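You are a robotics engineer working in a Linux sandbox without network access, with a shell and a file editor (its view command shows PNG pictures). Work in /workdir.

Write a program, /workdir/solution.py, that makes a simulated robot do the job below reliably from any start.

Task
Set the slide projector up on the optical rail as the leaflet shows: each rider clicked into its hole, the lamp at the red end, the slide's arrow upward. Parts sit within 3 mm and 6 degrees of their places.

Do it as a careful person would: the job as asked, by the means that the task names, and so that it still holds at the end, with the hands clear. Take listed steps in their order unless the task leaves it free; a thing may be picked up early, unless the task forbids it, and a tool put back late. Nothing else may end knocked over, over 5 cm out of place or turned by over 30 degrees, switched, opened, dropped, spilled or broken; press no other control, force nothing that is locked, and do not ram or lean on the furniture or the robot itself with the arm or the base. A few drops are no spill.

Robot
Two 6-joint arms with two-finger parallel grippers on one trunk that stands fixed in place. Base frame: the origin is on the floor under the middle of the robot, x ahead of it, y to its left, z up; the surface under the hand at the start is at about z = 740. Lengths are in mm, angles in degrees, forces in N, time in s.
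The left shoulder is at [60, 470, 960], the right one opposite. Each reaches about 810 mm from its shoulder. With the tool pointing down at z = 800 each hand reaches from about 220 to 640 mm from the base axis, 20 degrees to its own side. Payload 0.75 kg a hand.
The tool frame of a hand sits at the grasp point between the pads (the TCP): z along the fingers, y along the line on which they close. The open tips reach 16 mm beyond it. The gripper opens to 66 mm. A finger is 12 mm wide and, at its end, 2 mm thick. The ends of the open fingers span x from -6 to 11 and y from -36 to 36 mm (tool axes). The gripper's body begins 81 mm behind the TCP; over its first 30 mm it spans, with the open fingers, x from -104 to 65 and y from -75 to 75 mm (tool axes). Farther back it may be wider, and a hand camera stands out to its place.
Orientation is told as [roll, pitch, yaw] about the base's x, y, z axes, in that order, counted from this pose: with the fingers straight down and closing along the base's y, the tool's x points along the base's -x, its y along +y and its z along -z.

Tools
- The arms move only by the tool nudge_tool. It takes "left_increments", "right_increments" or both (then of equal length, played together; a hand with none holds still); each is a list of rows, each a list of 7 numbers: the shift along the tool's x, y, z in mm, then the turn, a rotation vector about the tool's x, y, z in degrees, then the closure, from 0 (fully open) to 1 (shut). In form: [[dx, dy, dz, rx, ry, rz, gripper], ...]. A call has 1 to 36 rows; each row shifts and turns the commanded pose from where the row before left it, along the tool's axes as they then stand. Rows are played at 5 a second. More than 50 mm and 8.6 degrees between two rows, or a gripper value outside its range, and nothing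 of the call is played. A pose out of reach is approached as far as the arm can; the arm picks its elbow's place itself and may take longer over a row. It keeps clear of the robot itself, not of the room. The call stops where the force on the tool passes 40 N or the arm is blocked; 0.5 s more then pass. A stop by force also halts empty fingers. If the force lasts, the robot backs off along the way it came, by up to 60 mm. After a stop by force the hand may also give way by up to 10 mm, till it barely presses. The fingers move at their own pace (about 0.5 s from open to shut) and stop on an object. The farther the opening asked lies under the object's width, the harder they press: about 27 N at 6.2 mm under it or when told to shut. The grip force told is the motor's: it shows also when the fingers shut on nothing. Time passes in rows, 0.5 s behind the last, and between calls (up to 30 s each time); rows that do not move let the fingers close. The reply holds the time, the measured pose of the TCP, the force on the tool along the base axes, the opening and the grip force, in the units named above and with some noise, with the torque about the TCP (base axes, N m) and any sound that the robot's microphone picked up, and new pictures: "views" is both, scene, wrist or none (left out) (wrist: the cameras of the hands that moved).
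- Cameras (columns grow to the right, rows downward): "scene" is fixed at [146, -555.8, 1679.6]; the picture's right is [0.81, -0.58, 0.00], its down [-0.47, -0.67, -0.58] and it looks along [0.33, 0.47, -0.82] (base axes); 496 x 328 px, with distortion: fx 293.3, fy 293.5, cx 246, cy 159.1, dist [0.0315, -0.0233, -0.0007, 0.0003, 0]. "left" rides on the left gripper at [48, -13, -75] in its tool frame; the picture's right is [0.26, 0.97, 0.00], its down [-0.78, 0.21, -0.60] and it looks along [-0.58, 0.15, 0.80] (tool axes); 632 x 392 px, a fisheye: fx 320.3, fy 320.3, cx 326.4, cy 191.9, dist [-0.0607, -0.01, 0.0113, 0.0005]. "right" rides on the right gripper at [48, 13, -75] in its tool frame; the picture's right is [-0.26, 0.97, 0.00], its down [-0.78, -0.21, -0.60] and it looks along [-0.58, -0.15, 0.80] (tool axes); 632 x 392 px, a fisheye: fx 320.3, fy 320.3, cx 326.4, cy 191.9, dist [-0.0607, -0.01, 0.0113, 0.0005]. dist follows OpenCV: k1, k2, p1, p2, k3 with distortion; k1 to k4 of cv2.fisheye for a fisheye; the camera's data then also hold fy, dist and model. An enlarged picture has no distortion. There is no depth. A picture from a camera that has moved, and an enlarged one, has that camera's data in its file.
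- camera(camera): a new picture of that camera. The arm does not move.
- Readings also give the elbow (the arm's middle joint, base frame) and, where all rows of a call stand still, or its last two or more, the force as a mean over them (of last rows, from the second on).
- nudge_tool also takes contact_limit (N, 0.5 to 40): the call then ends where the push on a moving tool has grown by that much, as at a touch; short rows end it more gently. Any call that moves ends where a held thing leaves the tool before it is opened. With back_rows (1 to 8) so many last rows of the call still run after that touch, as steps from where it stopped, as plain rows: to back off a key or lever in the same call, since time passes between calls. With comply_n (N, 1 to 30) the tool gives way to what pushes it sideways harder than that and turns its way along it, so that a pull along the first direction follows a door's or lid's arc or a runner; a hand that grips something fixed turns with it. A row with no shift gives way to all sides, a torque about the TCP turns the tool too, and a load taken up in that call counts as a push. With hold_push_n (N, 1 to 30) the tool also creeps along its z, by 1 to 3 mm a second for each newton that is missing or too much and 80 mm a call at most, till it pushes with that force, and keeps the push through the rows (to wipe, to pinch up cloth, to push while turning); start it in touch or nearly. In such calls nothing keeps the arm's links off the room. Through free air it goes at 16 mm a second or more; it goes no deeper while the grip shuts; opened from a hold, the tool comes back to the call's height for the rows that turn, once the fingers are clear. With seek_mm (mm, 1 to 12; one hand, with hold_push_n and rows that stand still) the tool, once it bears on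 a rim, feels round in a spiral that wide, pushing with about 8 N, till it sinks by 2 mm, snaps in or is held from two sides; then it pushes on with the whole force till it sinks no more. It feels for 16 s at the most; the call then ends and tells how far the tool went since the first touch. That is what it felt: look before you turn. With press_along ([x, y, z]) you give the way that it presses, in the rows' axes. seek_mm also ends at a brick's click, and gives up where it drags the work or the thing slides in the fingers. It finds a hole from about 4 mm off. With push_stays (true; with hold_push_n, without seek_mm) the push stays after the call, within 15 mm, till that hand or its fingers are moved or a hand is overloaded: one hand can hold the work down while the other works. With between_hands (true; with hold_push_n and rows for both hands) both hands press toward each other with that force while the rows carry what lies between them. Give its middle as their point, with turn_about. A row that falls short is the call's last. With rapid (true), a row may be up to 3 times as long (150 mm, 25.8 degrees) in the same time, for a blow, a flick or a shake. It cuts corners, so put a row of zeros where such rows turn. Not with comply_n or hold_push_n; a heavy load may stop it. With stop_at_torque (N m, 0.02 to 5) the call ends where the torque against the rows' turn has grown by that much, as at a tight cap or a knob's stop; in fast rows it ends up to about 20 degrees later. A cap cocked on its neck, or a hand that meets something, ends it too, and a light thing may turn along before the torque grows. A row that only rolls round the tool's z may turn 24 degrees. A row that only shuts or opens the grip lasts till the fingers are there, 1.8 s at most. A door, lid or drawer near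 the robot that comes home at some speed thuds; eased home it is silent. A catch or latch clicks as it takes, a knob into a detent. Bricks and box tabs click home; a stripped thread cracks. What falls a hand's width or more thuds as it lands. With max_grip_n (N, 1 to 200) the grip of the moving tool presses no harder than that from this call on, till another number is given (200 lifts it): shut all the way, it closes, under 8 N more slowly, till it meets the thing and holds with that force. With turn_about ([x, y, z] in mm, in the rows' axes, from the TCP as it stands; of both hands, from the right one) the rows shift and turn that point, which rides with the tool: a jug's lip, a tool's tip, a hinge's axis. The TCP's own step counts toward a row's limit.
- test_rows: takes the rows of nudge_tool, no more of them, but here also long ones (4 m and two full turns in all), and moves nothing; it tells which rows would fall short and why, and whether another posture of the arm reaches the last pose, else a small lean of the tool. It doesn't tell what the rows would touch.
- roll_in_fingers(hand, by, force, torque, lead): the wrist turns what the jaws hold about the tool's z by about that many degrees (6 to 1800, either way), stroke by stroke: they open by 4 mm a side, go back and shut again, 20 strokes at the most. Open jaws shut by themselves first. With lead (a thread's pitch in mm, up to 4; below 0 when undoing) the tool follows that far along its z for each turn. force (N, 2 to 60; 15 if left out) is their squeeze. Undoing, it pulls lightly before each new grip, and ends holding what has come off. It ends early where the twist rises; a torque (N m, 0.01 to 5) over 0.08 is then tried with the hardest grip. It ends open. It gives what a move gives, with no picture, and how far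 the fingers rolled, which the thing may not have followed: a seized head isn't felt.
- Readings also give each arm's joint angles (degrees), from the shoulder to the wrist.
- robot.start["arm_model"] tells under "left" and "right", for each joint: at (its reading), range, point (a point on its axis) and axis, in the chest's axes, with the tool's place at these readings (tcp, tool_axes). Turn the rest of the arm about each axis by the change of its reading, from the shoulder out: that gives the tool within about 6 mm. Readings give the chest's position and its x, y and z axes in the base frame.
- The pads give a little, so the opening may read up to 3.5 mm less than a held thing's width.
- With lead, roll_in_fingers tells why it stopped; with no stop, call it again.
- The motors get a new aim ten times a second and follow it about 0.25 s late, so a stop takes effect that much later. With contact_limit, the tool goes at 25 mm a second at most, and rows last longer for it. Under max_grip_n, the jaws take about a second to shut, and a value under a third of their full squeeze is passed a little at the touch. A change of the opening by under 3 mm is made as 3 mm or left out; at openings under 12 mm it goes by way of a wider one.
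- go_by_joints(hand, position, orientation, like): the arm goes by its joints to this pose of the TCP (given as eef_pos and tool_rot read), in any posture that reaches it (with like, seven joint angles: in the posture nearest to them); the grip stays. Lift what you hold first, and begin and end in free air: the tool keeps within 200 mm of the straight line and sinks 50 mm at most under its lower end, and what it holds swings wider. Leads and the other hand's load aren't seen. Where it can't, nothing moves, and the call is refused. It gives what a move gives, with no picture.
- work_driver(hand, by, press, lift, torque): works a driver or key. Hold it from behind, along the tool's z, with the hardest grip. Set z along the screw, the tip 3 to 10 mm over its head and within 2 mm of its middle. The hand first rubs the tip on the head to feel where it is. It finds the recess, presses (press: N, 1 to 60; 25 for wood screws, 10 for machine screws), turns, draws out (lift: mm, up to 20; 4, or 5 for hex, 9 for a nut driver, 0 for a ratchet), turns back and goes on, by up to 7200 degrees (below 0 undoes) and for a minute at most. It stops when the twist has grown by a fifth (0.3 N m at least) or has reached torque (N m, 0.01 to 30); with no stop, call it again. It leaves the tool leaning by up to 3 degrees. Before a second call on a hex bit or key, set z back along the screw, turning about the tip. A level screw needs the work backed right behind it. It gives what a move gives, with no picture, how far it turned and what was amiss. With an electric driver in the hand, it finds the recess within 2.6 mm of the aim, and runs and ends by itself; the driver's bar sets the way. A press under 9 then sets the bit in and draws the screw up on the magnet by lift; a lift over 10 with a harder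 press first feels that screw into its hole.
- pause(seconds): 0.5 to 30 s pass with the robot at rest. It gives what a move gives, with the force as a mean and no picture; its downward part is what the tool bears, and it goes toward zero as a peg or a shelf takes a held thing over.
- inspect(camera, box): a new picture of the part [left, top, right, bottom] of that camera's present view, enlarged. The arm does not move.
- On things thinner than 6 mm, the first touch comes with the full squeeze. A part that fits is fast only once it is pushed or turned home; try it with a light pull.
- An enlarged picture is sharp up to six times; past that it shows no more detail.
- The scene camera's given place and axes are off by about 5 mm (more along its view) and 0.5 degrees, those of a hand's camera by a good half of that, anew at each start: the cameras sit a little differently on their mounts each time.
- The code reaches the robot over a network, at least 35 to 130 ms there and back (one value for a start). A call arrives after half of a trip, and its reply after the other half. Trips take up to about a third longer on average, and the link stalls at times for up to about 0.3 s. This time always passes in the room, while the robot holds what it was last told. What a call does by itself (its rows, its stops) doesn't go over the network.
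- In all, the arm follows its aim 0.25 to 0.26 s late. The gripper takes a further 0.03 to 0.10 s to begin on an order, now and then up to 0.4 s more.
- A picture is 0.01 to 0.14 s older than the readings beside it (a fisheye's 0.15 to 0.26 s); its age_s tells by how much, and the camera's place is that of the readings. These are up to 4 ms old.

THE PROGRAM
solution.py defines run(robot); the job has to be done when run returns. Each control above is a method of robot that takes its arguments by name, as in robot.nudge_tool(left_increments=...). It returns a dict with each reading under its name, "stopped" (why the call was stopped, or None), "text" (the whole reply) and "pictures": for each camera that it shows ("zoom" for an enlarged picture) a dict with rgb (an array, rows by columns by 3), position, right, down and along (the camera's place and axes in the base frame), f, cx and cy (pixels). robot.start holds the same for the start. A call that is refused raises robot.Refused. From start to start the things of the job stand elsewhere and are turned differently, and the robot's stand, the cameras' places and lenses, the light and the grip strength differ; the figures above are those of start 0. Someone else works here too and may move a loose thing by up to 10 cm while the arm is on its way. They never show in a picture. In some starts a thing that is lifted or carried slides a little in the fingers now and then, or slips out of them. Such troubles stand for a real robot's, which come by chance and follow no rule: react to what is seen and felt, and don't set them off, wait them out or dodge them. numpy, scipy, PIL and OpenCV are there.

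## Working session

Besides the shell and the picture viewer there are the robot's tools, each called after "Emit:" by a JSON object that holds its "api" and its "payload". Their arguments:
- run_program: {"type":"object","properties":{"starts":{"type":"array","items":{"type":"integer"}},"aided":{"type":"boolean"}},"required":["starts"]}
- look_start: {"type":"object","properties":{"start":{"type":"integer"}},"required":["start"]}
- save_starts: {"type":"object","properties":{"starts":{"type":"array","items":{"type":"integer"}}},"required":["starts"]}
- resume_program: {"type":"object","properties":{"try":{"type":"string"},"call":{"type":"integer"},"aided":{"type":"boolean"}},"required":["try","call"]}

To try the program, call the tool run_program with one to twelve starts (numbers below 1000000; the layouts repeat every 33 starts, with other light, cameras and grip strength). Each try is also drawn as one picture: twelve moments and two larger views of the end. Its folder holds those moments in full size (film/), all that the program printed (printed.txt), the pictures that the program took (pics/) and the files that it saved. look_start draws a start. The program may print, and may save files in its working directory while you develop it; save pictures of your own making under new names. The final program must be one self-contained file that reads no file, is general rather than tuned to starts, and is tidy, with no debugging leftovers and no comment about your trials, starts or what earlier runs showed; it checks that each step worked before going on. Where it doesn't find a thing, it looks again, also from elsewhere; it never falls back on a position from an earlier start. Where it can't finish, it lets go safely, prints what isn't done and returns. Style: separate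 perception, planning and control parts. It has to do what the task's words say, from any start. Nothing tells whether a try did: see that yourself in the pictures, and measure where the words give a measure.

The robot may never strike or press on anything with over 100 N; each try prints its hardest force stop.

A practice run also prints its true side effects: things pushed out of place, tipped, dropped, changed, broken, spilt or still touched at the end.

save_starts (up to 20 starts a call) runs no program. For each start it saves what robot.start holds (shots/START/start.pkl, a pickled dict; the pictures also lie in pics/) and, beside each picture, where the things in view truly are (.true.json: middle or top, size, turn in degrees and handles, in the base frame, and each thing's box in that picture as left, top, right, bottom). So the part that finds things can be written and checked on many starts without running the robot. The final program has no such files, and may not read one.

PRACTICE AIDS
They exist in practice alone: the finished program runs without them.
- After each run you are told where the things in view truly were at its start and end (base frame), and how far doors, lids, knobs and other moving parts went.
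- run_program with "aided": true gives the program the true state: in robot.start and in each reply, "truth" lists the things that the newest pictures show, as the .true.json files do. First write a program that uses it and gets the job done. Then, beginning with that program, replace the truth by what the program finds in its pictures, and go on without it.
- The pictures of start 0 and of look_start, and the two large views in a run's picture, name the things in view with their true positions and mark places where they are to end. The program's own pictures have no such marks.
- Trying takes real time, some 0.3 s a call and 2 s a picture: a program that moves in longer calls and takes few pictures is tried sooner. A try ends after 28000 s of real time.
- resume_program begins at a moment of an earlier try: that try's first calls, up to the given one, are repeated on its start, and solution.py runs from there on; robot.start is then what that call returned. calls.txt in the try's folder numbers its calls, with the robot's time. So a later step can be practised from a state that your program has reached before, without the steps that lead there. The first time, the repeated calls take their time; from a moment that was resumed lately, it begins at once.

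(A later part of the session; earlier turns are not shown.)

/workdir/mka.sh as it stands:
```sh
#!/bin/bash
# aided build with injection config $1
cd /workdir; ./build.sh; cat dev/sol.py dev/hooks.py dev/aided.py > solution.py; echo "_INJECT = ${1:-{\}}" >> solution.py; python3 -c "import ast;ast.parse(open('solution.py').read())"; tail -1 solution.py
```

```bash
cd /workdir && cat dev/aided.py && cat dev/hooks.py && diff -r tmp/src_034 src
```

```text
# ---- aided hooks: truth log and fault injection ----
_LAY = {0: [425.0, -17.0, -151.0], 1: [422.0, 2.0, 164.0], 2: [486.0, -27.0, 82.0], 3: [476.0, -41.0, -86.0], 4: [428.0, -72.0, 12.0], 5: [425.0, 4.0, -91.0], 6: [551.0, -36.0, -100.0], 7: [504.0, -81.0, -69.0], 8: [478.0, -2.0, 162.0], 9: [465.0, -39.0, -88.0], 10: [573.0, 23.0, -92.0], 11: [480.0, -29.0, -92.0], 12: [440.0, -11.0, -178.0], 13: [433.0, -127.0, 141.0], 14: [416.0, -43.0, 139.0], 15: [534.0, 7.0, -171.0], 16: [500.0, 25.0, -91.0], 17: [428.0, -33.0, -89.0], 18: [427.0, -57.0, 146.0], 19: [413.0, -39.0, 84.0], 20: [500.0, 14.0, -80.0], 21: [525.0, 11.0, 13.0], 22: [455.0, -21.0, -95.0], 23: [539.0, 40.0, -132.0], 24: [537.0, 11.0, -84.0], 25: [471.0, 64.0, 160.0], 26: [487.0, 4.0, 51.0], 27: [472.0, 7.0, -92.0], 28: [470.0, -30.0, -96.0], 29: [474.0, -94.0, 173.0], 30: [428.0, 67.0, 1.0], 31: [516.0, 11.0, 180.0], 32: [496.0, -35.0, -93.0]}

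_NAMES = {'grey rider': [(x, 41) for x in HOLES], 'green lamp house': [(HOLES[0] + 1, 86)], 'black mount holder': [(x, 78) for x in HOLES[1:4]], 'white screen': [(HOLES[4], 96)],
          'yellow filter': [(HOLES[0] + 21, 107)], 'blue condenser lens': [(HOLES[1], 107)], 'orange arrow slide': [(HOLES[2], 107)], 'red projection lens': [(HOLES[3], 107)]}
def _state(cams=('scene',)):
    things = {}
    for cam in cams:
        for t in _S['link'].call('camera', camera=cam).get('truth') or []: things[t['name'], tuple(t['centre'])] = t
    rail = next((t for t in things.values() if t['name'] == 'optical rail'), None)
    if rail is None: return []
    riders = np.array([t['centre'][:2] for t in things.values() if t['name'] == 'grey rider' and 780 < t['centre'][2] < 784] + [rail['centre'][:2]]) - rail['centre'][:2]
    F = pose(turn(EZ * rail['yaw']), (*rail['centre'][:2], 740)); loc = riders @ F[:2, :2]
    F = F @ spin(z=np.degrees(loc[:, 0] @ loc[:, 1] / (loc[:, 0] @ loc[:, 0] + 3000)))
    out = []
    for t in things.values():
        p = apply(inverse(F), t['centre']) if 'centre' in t else None
        for i, (x, z) in enumerate(_NAMES.get(t['name'], [])):
            if length(p - (x, 0, z)) < 25: out.append((t['name'].split()[-1][:3] + str(int(np.argmin(abs(np.array(HOLES) - x))) + 1), p - (x, 0, z), t.get('tilt', 0), t.get('foot_top_z')))
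    return sorted(out, key=lambda e: e[0][3])
def _show(tag, st): _p('TRUE', tag, len(st), *['%s %s t%s' % (n, d, t) for n, d, t, f in st if length(d[:2]) > 1.6 or abs(d[2]) > .4 or t % 90])
_wrap(Fitter, 'confirm', after=lambda r, h, arm, part: _show(part.seat.name, _state()))
_fly = Mover.fly
def _fly2(self, arm, frame, opening):
    h = self.hold
    job = next((j for j in _S['inject'] if h and h.arm is arm and j[0] == h.part.kind.name), None)
    if job is None: return _fly(self, arm, frame, opening)
    _S['inject'].remove(job)
    load = apply(inverse(h.grasp), h.part.kind.shape.corners)
    frames = route(arm, Obstacles(self.scene, h.part), frame, np.vstack([gripper_skin(arm.opening), *load]))
    arm.travel(frames[:max(1, int(job[1] * len(frames)))])
    arm.set_fingers(min(66, h.width + 10)); arm.set_fingers(0); _S['troubles'] = _S.get('troubles', 0) - 1
    _p('INJECT', job, arm.pose[:3, 3], *[(t['centre'], t['tilt']) for t in arm.link.call('camera', camera='scene').get('truth') or [] if t['name'].split()[-1] == job[0].split()[-1]])
    raise Trouble('injected drop')
Mover.fly = _fly2
_check = Builder.check
def _check2(self):
    for job in [j for j in _S['inject'] if j[0] == 'tilt']:
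        _S['inject'].remove(job)
        part = next(p for p in self.scene.parts if p.kind.name == job[1])
        if part.seat:
            way, old = self.scene.rail.frame[:3, :3] @ [job[2], job[3], -1], Fitter.bear_down
            def shove(arm, point, most, spot):
                for f in (8, 14, 18, 22, 25):
                    if length((apply(arm.pose, point) - spot)[:2]) < 7: arm.lean(f, point, way)
                arm.lean(2, point)
            Fitter.bear_down = staticmethod(shove); _p('INJECT', job)
            try: self.fitter.press(plan_press(self.scene, part, self.arms))
            finally: Fitter.bear_down = staticmethod(old); part.presses = 0
    return _check(self)
Builder.check = _check2
_build = Builder.build
def _build2(self):
    link = _S['link'] = self.arms[0].link
    rail = next(t for t in link.robot.start['truth'] if t['name'] == 'optical rail')
    n = min(_LAY, key=lambda n: length(np.array(_LAY[n]) - [*rail['centre'][:2], rail['yaw']]))
    _S['inject'] = list(_INJECT.get(n, [])); _p('LAYOUT', n, _S['inject'])
    r = _build(self)
    self.withdraw()
    st = _state(); _show('END', st); print('END', len(st), *['%s %s t%s' % (n, d, t) for n, d, t, f in st if length(d[:2]) > 1.6 or abs(d[2]) > .4 or t % 90])
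    return r
Builder.build = _build2


# ---- dev hooks ----
import pickle as _pk, time as _tm, traceback as _tb
np.set_printoptions(precision=1, suppress=True, linewidth=200)
_S = {'n': 0, 'calls': 0, 't0': _tm.time(), 'link': None, 'log': [], 'depth': 0}
def _p(*a): print('[%4d %4.0fs r%4.0f]' % (_S['calls'], _S['link'].readings['time_s'] if _S['link'] else 0, _tm.time() - _S['t0']), *a, flush=True, file=_S['f'])
def _wrap(cls, name, before=None, after=None):
    g = globals(); f = getattr(cls, name) if cls else g[name]
    def w(*a, **k):
        if before: before(*a, **k)
        r = f(*a, **k)
        if after: after(r, *a, **k)
        return r
    setattr(cls, name, w) if cls else g.__setitem__(name, w)
def _call(r, link, tool, **k):
    _S['calls'] += 1; _S['link'] = link
    if r.get('truth'): _S['truth'] = r['truth']
    for l in r['text'].split('\n'):
        if l.startswith('heard'): _p('   ', l[:100])
    if r.get('stopped'): _p('    STOP', str(r['stopped'])[:90], *[(h, r[h + '_joint angles'], r[h + '_eef_pos'], r[h + '_ft_force']) for h in ('left', 'right') if h + '_increments' in k])
    if _tm.time() - _S['t0'] > 4000 or link.readings['time_s'] > 2000 or _S.get('troubles', 0) > 14: raise SystemExit('WATCHDOG')
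_wrap(Link, 'call', after=_call)
def _view(r, v, data, eye):
    v.number = _S['calls']; v.items = []
    _S['log'].append(('view', v.number, eye.arm.name, {a: b for a, b in eye.arm.link.readings.items() if a.startswith(('left', 'right'))}, {a: b for a, b in data.items() if a != 'rgb'}, eye.arm.offsets.copy(), eye.grey))
_wrap(View, '__init__', after=_view)
def _name(shape): return next((k.name for k in (RAIL, RIDER, LAMP, HOLDER, SCREEN, FILTER, CONDENSER, SLIDE, OBJECTIVE) if k.shape is shape), 'assembly')
def _draw(v, shape, frame, others=()):
    B = inverse(v.camera); _, px, n, sp = visible_edges(v, shape, B @ frame, [(s, B @ f) for s, f in others])
    _S['log'].append(('draw', v.number, px.astype(np.float32), (n[:, ::-1] * [-1, 1] * np.maximum(sp[:, None] * .2, .5)).astype(np.float32)))
def _match(f, v, shape, frame, spread, others=()):
    k = next((k for k in (RAIL, RIDER, LAMP, HOLDER, SCREEN, FILTER, CONDENSER, SLIDE, OBJECTIVE) if k.shape is shape), None)
    _p('    match #%d %s sup %.2f n %d' % (v.number, _name(shape), f.support, f.count), 'col %.2f' % colour_share(v, k, f.frame, others) if k else '', step_between(frame, f.frame)); _draw(v, shape, f.frame, others)
    _S['log'].append(('match', v.number, k.name if k else (shape.low, shape.high, shape.edges.astype(np.float32)), frame, spread, [(s.low, s.high, g) for s, g in others], f.frame, f.support))
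_wrap(View, 'match', after=_match)
def _rec(r, v, kind, place, *a):
    _p('  recognise #%d %s %.2f' % (v.number, kind.name, r[0]), apply(r[1], kind.shape.middle), 'tilt %.0f' % angle_between(r[1][:3, 2], EZ)); _draw(v, kind.shape, r[1])
_wrap(None, 'recognise', after=_rec)
def _hold(h, F): T = F @ h.grasp; return '%s pinch %d slant %.0f q %s' % (h.arm.name, (h.part.kind.pinches + [h.pinch]).index(h.pinch), -np.sign(T[2, 0]) * angle_between(T[:3, 2], -EZ), np.rint(h.arm.links.solve(T)).astype(int))
def _plan(l, scene, part, arms, goals, held=None):
    if l.stop is None: return _p('plan', part.kind.name, 'no goals')
    _p('plan', part.kind.name, part.middle, 'held' if held else '', '%.1f' % l.cost, _hold(l.hold, part.frame), '->', l.stop.seat.name if l.stop.seat else l.stop.frame[:3, 3], '' if l.stop in goals else 'HALT', _hold(l.hold, l.stop.frame))
_wrap(None, 'plan_carry', after=_plan)
_wrap(RailPlanner, 'next_move', after=lambda m, p: _p('railplan', p.start, 'berth', p.berth(), *([] if m is None else ['to', m[1][-1][:2, 3], round(heading(m[1][-1][:3, 0])), _hold(m[0], m[1][0]), _hold(m[0], m[1][-1]), [b.middle for b in m[2]]])))
_wrap(Handler, 'grip', after=lambda r, h, hold: _p('  gripped %.1f' % hold.arm.opening, 'pad', apply(hold.grasp, PAD)))
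def _miss(h, goal): a = h.mover.hold.arm; return apply(a.pose, h.tip) - goal, 'F', np.array(a.reading('ft_force'))
_wrap(Fitter, 'offer', after=lambda r, h, goal, entry, slope: _p('  offer', 'IN' if h.height_over(goal) < entry - 2.5 else 'MISS', *_miss(h, goal), 'spot', r - goal))
_wrap(None, 'next_probe', after=lambda r, m: m and _p('  probe', r, np.array(m).tolist()))
_wrap(Fitter, 'press', before=lambda f, h: _p('press', h.part.seat.name, 'gap %.1f' % h.part.gap, _hold(h, h.part.frame)))
_wrap(Scout, 'check_column', after=lambda r, s, a, ps: _p('  audit', *[(p.kind.name, 'LOST' * p.lost, 'LEANS' * bool(p.leans)) for p in ps]))
_wrap(None, 'find_column', after=lambda r, v, s, seat: _p('  column', seat.station + 1, 'lean', np.degrees(r[0].frame[:3, 2] @ s.rail.frame[:3, :2]), 'sup %.2f' % r[0].support))
_wrap(Fitter, 'push_home', after=lambda r, h, goal: _p('  home', r, *_miss(h, goal)))
_wrap(Fitter, 'confirm', after=lambda r, h, arm, part: _p('SEATED', part.seat.name, 'gap %.1f' % part.gap, 'clicked' * part.clicked, 'lean', np.degrees(part.up @ h.scene.rail.frame[:3, :2])))
_wrap(Arm, 'inch', after=lambda r, a, pt, tg, *x, **k: _p('      inch z%.1f' % tg[2], apply(a.pose, pt) - tg, 'F', np.array(a.reading('ft_force'))))
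def _tr(r, a, frames, pace=45, rest=0):
    _S['log'].append(('travel', _S['calls'], a.name, a.aim.copy(), a.joints, a.joints_for(frames[-1]), a.joints_for(frames[-2]) if len(frames) > 1 else _S['q0'], a.closure))
    _p('      travel', a.pose[:3, 3] - frames[-1][:3, 3], '%.1f' % length(step_between(a.pose, frames[-1])[3:]))
_wrap(Arm, 'travel', before=lambda a, *x, **k: _S.__setitem__('q0', a.joints), after=_tr)
_wrap(Arm, 'set_fingers', after=lambda r, a, o: _p('      fingers %.0f -> %.1f' % (o, a.opening)))
def _ti(self, *a):
    Exception.__init__(self, *a); _S['troubles'] = _S.get('troubles', 0) + 1; _p('TROUBLE', *a)
Trouble.__init__ = _ti
_wrap(Scene, 'put', after=lambda r, s, part, frame, *a: _p('PUT', part.kind.name, apply(frame, part.kind.shape.middle), 'tilt %.0f' % angle_between(frame[:3, 2], EZ), *([part.seat.name, step_between(part.frame, frame), 'gap %.1f' % part.gap] if part.seat else [])))
_wrap(Arm, 'lean', after=lambda r, a, fs, pt, *x, **k: _p('      lean %.0f' % fs, *[w[:2] * fs for w in x if w[0]], apply(a.pose, pt), 'F', np.array(a.reading('ft_force'))))
def _surveyed(r, s):
    _p('surveyed', [a.offsets for a in s.arms], '%.1f' % s.calibration.table, 'lost', [p.kind.name for p in s.scene.parts if p.lost])
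    _pk.dump((vars(s.scene.ground), s.scene.rail.frame, [None if p.lost else p.frame for p in s.scene.parts], [(a.offsets, a.eye.grey) for a in s.arms]), open('scene.pkl', 'wb'))
_wrap(Scout, 'survey', after=_surveyed)
_persist = Builder.persist
def _per(self, step, *a):
    def st(*a):
        try: return step(*a)
        except (ValueError, cv2.error): _p('ERROR', _tb.format_exc()); _S['troubles'] = _S.get('troubles', 0) + 2; raise
    return _persist(self, st, *a)
Builder.persist = _per
_run = run
def run(robot):
    _S['f'] = open('dbg.txt', 'w')
    try: _run(robot)
    except BaseException: print(_tb.format_exc()[-700:]); _p(_tb.format_exc())
    print('troubles', _S.get('troubles', 0), 'calls', _S['calls'])
    _S['f'].close()
    _pk.dump((robot.start, _S['log']), open('log.pkl', 'wb'))
diff -r tmp/src_034/12_kit.py src/12_kit.py
78c78,81
<              [Pinch(EY, (0, 0, 26), 44, 0.1), Pinch(EX, (0, 0, 26), 32)], Pinch(EX, (0, 0, 38), 19))
---
>              [Pinch(EY, (0, 0, 26), 44, 0.1), Pinch(EX, (0, 0, 26), 32), Pinch(EX, (0, 0, 35), 32, 3)]
>              + [Pinch(EY, (x, 0, z), 44, 3) for x in (-12, 12) for z in (8, 34)]
>              + [Pinch(EX, (0, y, z), 32, 3) for y in (-18, 18) for z in (8, 34)]
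>              + [Pinch(EZ, (x, 0, 25), 26, 4) for x in (-12, 12)], Pinch(EX, (0, 0, 38), 19))
88c91,92
<               [Pinch(EX, (0, 0, 78), 4), Pinch(EY, (0, 0, 27), 10, 1)], Pinch(EY, (0, 0, 112), 16), SOCKET_SHAPE)
---
>               [Pinch(EX, (0, 0, 78), 4), Pinch(EY, (0, 0, 23), 10, 1)]
>               + [Pinch(EY, (x, 0, 33), 28, 2) for x in (-5, 5)], Pinch(EY, (0, 0, 112), 16), SOCKET_SHAPE)
diff -r tmp/src_034/30_ground.py src/30_ground.py
132a133
>         self.beyond = depth_in(behind_edge & ~self.top)
diff -r tmp/src_034/40_scene.py src/40_scene.py
16c16
<         self.setbacks = Counter()
---
>         self.failed_holds = []
diff -r tmp/src_034/50_plan.py src/50_plan.py
12c12
<     """Height maps of the scene, grown by several margins."""
---
>     """Height maps of the scene, grown by several margins. Beyond the table's sides and back there may be walls."""
25c25
<         self.table = ground.table
---
>         self.table, self.beyond = ground.table, ground.beyond
36a37
>             doubt += np.minimum(GROUND.at(self.beyond, points).max(1), 20) / 2
101c102,105
<         return self.pinch.cost + self.part.setbacks[self.arm, self.pinch]
---
>         """The pinch's own cost, and a growing one for the times that holds like this one failed."""
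>         failures = sum(np.mean([other.pinch is self.pinch, other.grasp[:3, 2] @ self.grasp[:3, 2] > 0.9])
>                        for other in self.part.failed_holds if other.arm is self.arm)
>         return self.pinch.cost + failures ** 1.6
diff -r tmp/src_034/80_hand.py src/80_hand.py
26c26
<         part.setbacks[arm, hold.pinch] += 1
---
>         part.failed_holds.append(hold)
43c43
<         part.setbacks[arm, hold.pinch] -= 1
---
>         part.failed_holds.pop()
diff -r tmp/src_034/90_job.py src/90_job.py
57c57
<                 hold.part.setbacks[hold.arm, hold.pinch] += 1
---
>                 hold.part.failed_holds.append(hold)
92c92
<             hold.part.setbacks[hold.arm, hold.pinch] += 1
---
>             hold.part.failed_holds.append(hold)
```

```bash
cd /workdir && cat src/80_hand.py
```

```text
class Handler:
    """Picks parts up and puts them down, steering by the camera of the same hand."""

    def __init__(self, mover):
        self.mover, self.scene = mover, mover.scene

    def sight(self, arm, part, *spreads):
        """Measures a part's pose from close by, trying each spread in turn."""
        scene = self.scene
        view = arm.eye.glance() if part is scene.rail else arm.eye.study(part.corners, 15)
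        others = scene.neighbours(part.middle, part) + part.stands
        for deviations in spreads:
            fit = view.match(part.kind.shape, part.frame, deviations, others)
            if fit.support > LIKELY if part is scene.rail else belief(view, part.kind, fit, others) > PLAUSIBLE:
                frame = heed_arrow(view, part.kind, fit.frame)
                step, part.frame = step_between(part.frame, frame), frame
                if length(step[:3]) > 18 or length(step[3:]) > 10:
                    raise Trouble(f"the {part.kind.name} has shifted")
                return
        scene.lose(part)
        raise Trouble(f"the {part.kind.name} is not where it was")

    def grip(self, hold):
        """Goes to a part and closes the fingers on it."""
        arm, part = hold.arm, hold.part
        part.failed_holds.append(hold)
        self.mover.move(arm, part.frame @ hold.grasp @ shift(z=-STAND_OFF - 10), opening_for(hold.width))
        self.sight(arm, part, [6, 6, 6, 2, 2, 2.5], [14, 14, 14, 8, 8, 8])
        arm.travel([part.frame @ hold.grasp @ shift(z=-STAND_OFF + 5)], 12, rest=1)
        tight = opening_for(hold.width) - hold.width < 12
        if tight:
            self.sight(arm, part, [1.5, 1.5, 1.5, 1, 1, 1])
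        for back in (30, 22, 14, 7, 0, 0, 0) if tight else (27, 14, 5, 0, 0, 0):
            target = apply(part.frame @ hold.grasp, PAD - back * EZ)
            arm.inch(PAD, target, (1, 1, 0.7))
            if back == 0 and (length(apply(arm.pose, PAD) - target) < 2 or arm.touches):
                break
        hold.grasp = inverse(part.frame) @ arm.pose
        arm.set_fingers(0)
        if not -4 < arm.opening - hold.width < 2.5 or arm.opening < 1.2:
            self.release(arm, hold.width)
            raise Trouble(f"the fingers did not close right on the {part.kind.name}")
        part.failed_holds.pop()

    def pick(self, hold):
        arm, part = hold.arm, hold.part
        self.grip(hold)
        self.scene.empty_stands += part.stands
        rise = part.kind.entry + 8 if part.seat else 26
        self.mover.hold, part.seat = hold, None
        self.shift_load(apply(arm.pose, self.tip), np.linspace(0, rise, 4)[1:], rest=1)
        self.weigh_up(arm.eye.study(self.load_corners(), 8))

    @property
    def tip(self):
        """The middle of the held part's foot, in the tool frame."""
        hold = self.mover.hold
        return (inverse(hold.grasp) @ hold.foot)[:3, 3]

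    def height_over(self, point):
        return apply(self.mover.hold.arm.pose, self.tip)[2] - point[2]

    def load_corners(self):
        hold = self.mover.hold
        hold.part.frame = hold.arm.pose @ inverse(hold.grasp)
        return hold.part.corners

    def shift_load(self, base, heights, rest=0):
        """Takes the held part's foot to these heights over a point, one after the other."""
        for index, height in enumerate(heights, 1):
            self.mover.hold.arm.inch(self.tip, base + height * EZ, rest=rest * (index == len(heights)))

    def has_load(self):
        hold = self.mover.hold
        return hold is not None and hold.arm.opening > max(hold.width - 5, 1.2)

    def weigh_up(self, view):
        """Measures how the held part sits in the fingers."""
        hold = self.mover.hold
        arm, part, others = hold.arm, hold.part, self.scene.neighbours(hold.part.middle, hold.part)
        expected, pads = arm.pose @ inverse(hold.grasp), arm.pose @ shift(*PAD)
        score, frame = find_load(view, part.kind, expected, pads, hold.width, others)
        if score < PLAUSIBLE or not self.has_load():
            raise Trouble(f"the {part.kind.name} does not sit in the fingers as it should")
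        part.frame, hold.grasp = frame, inverse(frame) @ arm.pose

    def release(self, arm, width):
        self.mover.hold = None
        arm.set_fingers(opening_for(width))
        self.back_off(arm)

    @staticmethod
    def back_off(arm):
        arm.travel([arm.links.pulled_in(arm.pose @ shift(z=-back)) for back in (15, 30, STAND_OFF + 10)], 16, rest=1)

    def set_down(self, frame):
        hold = self.mover.hold
        self.mover.move(hold.arm, shift(z=30) @ frame @ hold.grasp)
        self.weigh_up(hold.arm.eye.study(self.load_corners(), 8))
        hold.arm.travel([shift(z=18) @ frame @ hold.grasp], 12)
        self.lower(apply(frame, hold.part.kind.shape.corners)[..., 2].min())

    def lower(self, floor):
        """Lets the held part straight down to this height and lets go of it."""
        hold = self.mover.hold
        drop = self.load_corners()[:, 2].min() - floor
        base = apply(hold.arm.pose, self.tip) - drop * EZ
        for height in (min(drop, 10), 3, -2, -2, -2):
            self.shift_load(base, [height])
            if hold.arm.touches or self.height_over(base) < 0.5:
                break
        self.load_corners()
        self.release(hold.arm, hold.width)

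    def haul(self, hold, frames):
        """Carries the rail along these poses, just clear of the table."""
        arm, rail = hold.arm, hold.part
        planned = rail.frame
        self.grip(hold)
        grasps = [blend(inverse(planned) @ arm.pose, hold.grasp, share) for share in np.linspace(0, 1, len(frames))]
        try:
            arm.travel([shift(z=15) @ frame @ grasp for frame, grasp in zip(frames, grasps)], 14)
            for height in (6, -1):
                if not arm.touches:
                    arm.inch(PAD, np.r_[apply(arm.pose, PAD)[:2], apply(frames[-1] @ hold.grasp, PAD)[2] + height])
            arm.lean(0, PAD)
        finally:
            self.scene.place_rail(arm.pose @ inverse(hold.grasp))
            self.scene.lose(rail)
            self.release(arm, hold.width)


class Fitter(Handler):
    """Seats parts on the rail."""

    PROBES = 6

    def find_seat(self, view, seat, part, expected=None):
        """Measures a seat's pose with a part over it.

        The whole assembly is fitted; then, as pegs have some play, also the part that bears a slot alone.
        """
        scene, host = self.scene, self.scene.host(seat)
        deviations = [5, 5, 1.5, 0.4, 0.4, 1.5] if expected is None else [1.5, 1.5, 1, 0.4, 0.4, 0.6]
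        fit = view.match(scene.assembly(seat.frame, scene.mounted(part)), scene.rail.frame @ seat.frame
                         if expected is None else expected, deviations, [(part.kind.shape, part.frame)])
        if fit.count < 25 and expected is None:
            raise Trouble(f"the place of the {seat.name} is hidden")
        if fit.count > 25 and fit.support < (0.45 if expected is None else FAINT):
            scene.lose(scene.rail)
            raise Trouble("the rail is not where it was")
        scene.place_rail(fit.frame @ inverse(seat.frame))
        if host.kind in (LAMP, HOLDER):
            fit = view.match(scene.assembly(seat.frame, [host]), fit.frame, [1.2, 1.2, 1, 1, 1.5, 0.8],
                             scene.neighbours(fit.frame[:3, 3], host))
            if fit.count > 25 and fit.support < FAINT:
                scene.lose(scene.rail)
                raise Trouble(f"the {host.kind.name} is not where it was")
        return fit.frame

    def line_up(self, seat, expected=None):
        """Measures the held part and its seat in one picture. Gives the seat's pose."""
        hold = self.mover.hold
        corners, eye = self.load_corners(), hold.arm.eye
        view = eye.glance() if expected is None else eye.study([*corners, expected[:3, 3] - 20 * EZ], 20)
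        self.weigh_up(view)
        return self.find_seat(view, seat, hold.part, expected)

    def offer(self, goal, entry, slope):
        """Lowers the held part, steering all the way, till it is in the seat's mouth or bears on something.

        Gives the spot at which its foot came down.
        """
        arm, gap, drag = self.mover.hold.arm, self.height_over(goal) - entry, 1.5
        for _ in range(8):
            gap = 2.5 + 0.55 * (gap - 2.5)
            self.shift_load(goal + max(gap - 5, 0) * (slope - EZ), [entry + gap])
            spot = apply(arm.pose, self.tip)
            gap, drag = min(gap, spot[2] - goal[2] - entry), np.clip(arm.push, drag, 4)
            if arm.push > 7 and self.height_over(goal) > entry + 8:
                return spot
            if gap < 1 or gap < 7 and arm.touches or gap < 5 and length((spot - goal)[:2]) < 0.7:
                break
        for _ in range(4):
            self.shift_load(goal, [max(self.height_over(goal) - 4.5, entry - 5.5)])
            if not arm.touches:
                spot = apply(arm.pose, self.tip)
            if self.height_over(goal) < entry - 4 or arm.push > drag + 4:
                break
        for force in (9, 12):
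            if entry - 4.5 < self.height_over(goal) < entry - 0.7:
                arm.lean(force, self.tip)
        return spot

    def has_entered(self, goal, home):
        """Whether the held part is in its seat's mouth, rather than on the rim, beside it or swung aside."""
        arm, part = self.mover.hold.arm, self.mover.hold.part
        if self.height_over(goal) > part.kind.entry - 2.5 or length((apply(arm.pose, self.tip) - goal)[:2]) > 7:
            return False
        if part.kind is RIDER:
            return True
        self.weigh_up(arm.eye.study(self.load_corners(), 8))
        return angle_apart(home, part.frame) < 10

    @staticmethod
    def bear_down(arm, point, most, spot=None):
        """Pushes down with up to this force, till something clicks or gives no more. Tells how far it gave.

        Given a spot, the push also draws a little toward it.
        """
        heights, shortfall = [], 0
        for share in (0.45, 0.75, 1, 1, 1, 1):
            way = -EZ if spot is None else np.r_[np.clip((spot - apply(arm.pose, point))[:2] / 25, -0.2, 0.2), -1]
            arm.lean(share * most + shortfall, point, way)
            heights.append(apply(arm.pose, point)[2])
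            missing = share * most - arm.push
            if arm.heard_click:
                arm.lean(share * most + shortfall, point, way)
            if arm.heard_click or (len(heights) > 2 and missing < 3 and heights[-2] - heights[-1] < 0.3):
                break
            if len(heights) > 1 and heights[-2] - heights[-1] < 1:
                shortfall += np.clip(0.6 * missing, -4, 5)
        arm.lean(2, point)
        return heights[0] - apply(arm.pose, point)[2]

    def push_home(self, goal):
        """Slides the held part down its seat. Tells whether it is in so far that it must not be pulled out again."""
        arm, part = self.mover.hold.arm, self.mover.hold.part
        if part.kind is RIDER:
            give = 0 if arm.heard_click else self.bear_down(arm, self.tip, 29)
            return arm.heard_click or give > 1 or self.height_over(goal) < 6
        for _ in range(7):
            self.shift_load(goal, [max(self.height_over(goal) - 7, -1)])
            if self.height_over(goal) < 1 or arm.push > 8:
                break
        for force in (8, 10) if part.kind is FILTER else (8, 10, 12, 14):
            if force == 8 or self.height_over(goal) > 1.5:
                arm.lean(force, self.tip)
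        arm.lean(2, self.tip)
        return self.height_over(goal) < part.kind.entry - 7

    def hover(self, stop, place):
        """Holds the part still and square over its seat. Gives the seat's pose, measured anew."""
        hold = self.mover.hold
        for height in (HOVER + 3, HOVER):
            above = shift(z=hold.part.kind.entry) @ place @ shift(*height * stop.seat.slope)
            hold.arm.travel([above @ stop.twist @ hold.grasp], 10, rest=1)
            place = self.line_up(stop.seat, place)
            if angle_apart(place @ stop.twist, hold.part.frame) < 1.6:
                break
        return place

    def insert(self, stop):
        """Puts the held part into a seat, probing round its mouth if need be, and lets go of it."""
        scene, hold, seat, twist = self.scene, self.mover.hold, stop.seat, stop.twist
        arm, part, entry = hold.arm, hold.part, hold.part.kind.entry
        hold.foot, misses = inverse(twist), []
        self.mover.move(arm, shift(z=entry + HOVER + 16) @ stop.frame @ hold.grasp)
        place = self.line_up(seat)
        for _ in range(self.PROBES):
            place, arm.heard_click = self.hover(stop, place), False
            goal = apply(place, (*next_probe(misses), 0))
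            x, y, _ = apply(inverse(place), self.offer(goal, entry, scene.rail.frame[:3, :3] @ seat.slope))
            entered = self.has_entered(goal, place @ twist)
            if entered and self.push_home(goal):
                break
            misses.append((x, y) if part.kind is not RIDER else (x, np.nan) if entered else (np.nan, y))
            self.shift_load(apply(arm.pose, self.tip), [12, HOVER + 14])
        else:
            raise Trouble(f"the {seat.name} did not go in")
        if self.height_over(goal) < -5 and not arm.heard_click:
            scene.lose(scene.rail)
            raise Trouble(f"nothing held the {seat.name} up")
        part.seat, part.twist, part.gap, part.presses = seat, twist, self.height_over(goal), 0
        scene.settle(part)
        self.release(arm, hold.width)
        self.confirm(arm, part)

    def press(self, hold):
        """Presses a part home with the fingertips on its crown, harder each time. One that leans is drawn upright."""
        scene, arm, part = self.scene, hold.arm, hold.part
        tip = apply(inverse(part.twist @ hold.grasp), hold.pinch.point)
        part.presses += 1
        self.mover.move(arm, shift(z=50) @ part.frame @ hold.grasp)
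        view = arm.eye.study(np.vstack([piece.corners for piece in scene.column(part.seat.station)]), 15)
        fit, offset = find_column(view, scene, part.seat)
        if fit.support < PLAUSIBLE:
            scene.lose(scene.rail)
            raise Trouble(f"the {part.seat.name} is not where it was")
        crown = apply(offset @ part.frame @ hold.grasp, tip)
        arm.set_fingers(hold.width)
        arm.heard_click = False
        for gap in (32, 18, 8, 3, -1):
            arm.inch(tip, crown + gap * EZ)
        overhang = (fit.frame[:3, 2] - EZ) * (crown[2] - fit.frame[2, 3])
        force = {RIDER: 28, FILTER: 8}.get(part.kind, 24 if part.leans else 16) + 4 * part.presses
        self.bear_down(arm, tip, min(force, 34), crown - overhang - np.clip(overhang, -2, 2))
        self.back_off(arm)
        arm.set_fingers(FULL_OPENING)
        self.confirm(arm, part)

    def confirm(self, arm, part):
        """Checks by its click or in a picture that a part is in its seat, how far down, and if a rider is level."""
        scene, seat, twist = self.scene, part.seat, part.twist
        if part.kind is RIDER and arm.heard_click:
            part.clicked, part.gap = True, 0
        view = arm.eye.study([*part.corners, apply(scene.rail.frame @ seat.frame, -20 * EZ)], 30)
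        place, gap = self.find_seat(view, seat, part), max(part.gap, 0)
        others = [(scene.assembly(seat.frame, scene.mounted(part)), place)]
        fit = view.match(part.kind.shape, shift(z=gap / 2) @ place @ twist,
                         spread_at(twist, [1, 1, 3 + gap / 4, 2, 2, 2]), others)
        if not part.clicked and belief(view, part.kind, fit, others) > PLAUSIBLE:
            scene.put(part, scene.rail.frame @ seat.frame @ inverse(place) @ heed_arrow(view, part.kind, fit.frame))
        elif not part.clicked:
            scene.lose(part)
        if part.seat is not seat:
            raise Trouble(f"the {seat.name} is not in its seat")
        part.up = fit.frame[:3, 2] if part.kind is RIDER else EZ
```

```bash
cd /workdir && cp -r src tmp/src_035 && ./mka.sh "{31:[('rider',.1),('rider',.95)],32:[('screen',.1)],0:[('rider',.15),('holder',.1)],1:[('lamp',.15)],2:[('rider',.3),('rider',.1)],3:[('slide',.1)]}"; grep -n "Kind(" src/12_kit.py | head -20
```

```text
_INJECT = {31:[('rider',.1),('rider',.95)],32:[('screen',.1)],0:[('rider',.15),('holder',.1)],1:[('lamp',.15)],2:[('rider',.3),('rider',.1)],3:[('slide',.1)]}
69:    return Kind(name, mount_shape(colour), colour, 34, [EX, -EX, -EZ], [a @ b for a in QUARTERS for b in HALF_TURNS],
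75:RAIL = Kind("rail", RAIL_SHAPE, "red", 0, [], [spin()],
77:RIDER = Kind("rider", RIDER_SHAPE, "grey", 12, [-EZ, EX, -EX, EY, -EY], HALF_TURNS,
82:LAMP = Kind("lamp", LAMP_SHAPE, "green", 20, [-EX, EZ], [spin()],
87:HOLDER = Kind("holder", HOLDER_SHAPE, "black", 20, [EX, -EX], HALF_TURNS,
90:SCREEN = Kind("screen", SCREEN_SHAPE, "white", 20, [EX, -EX], HALF_TURNS,
```

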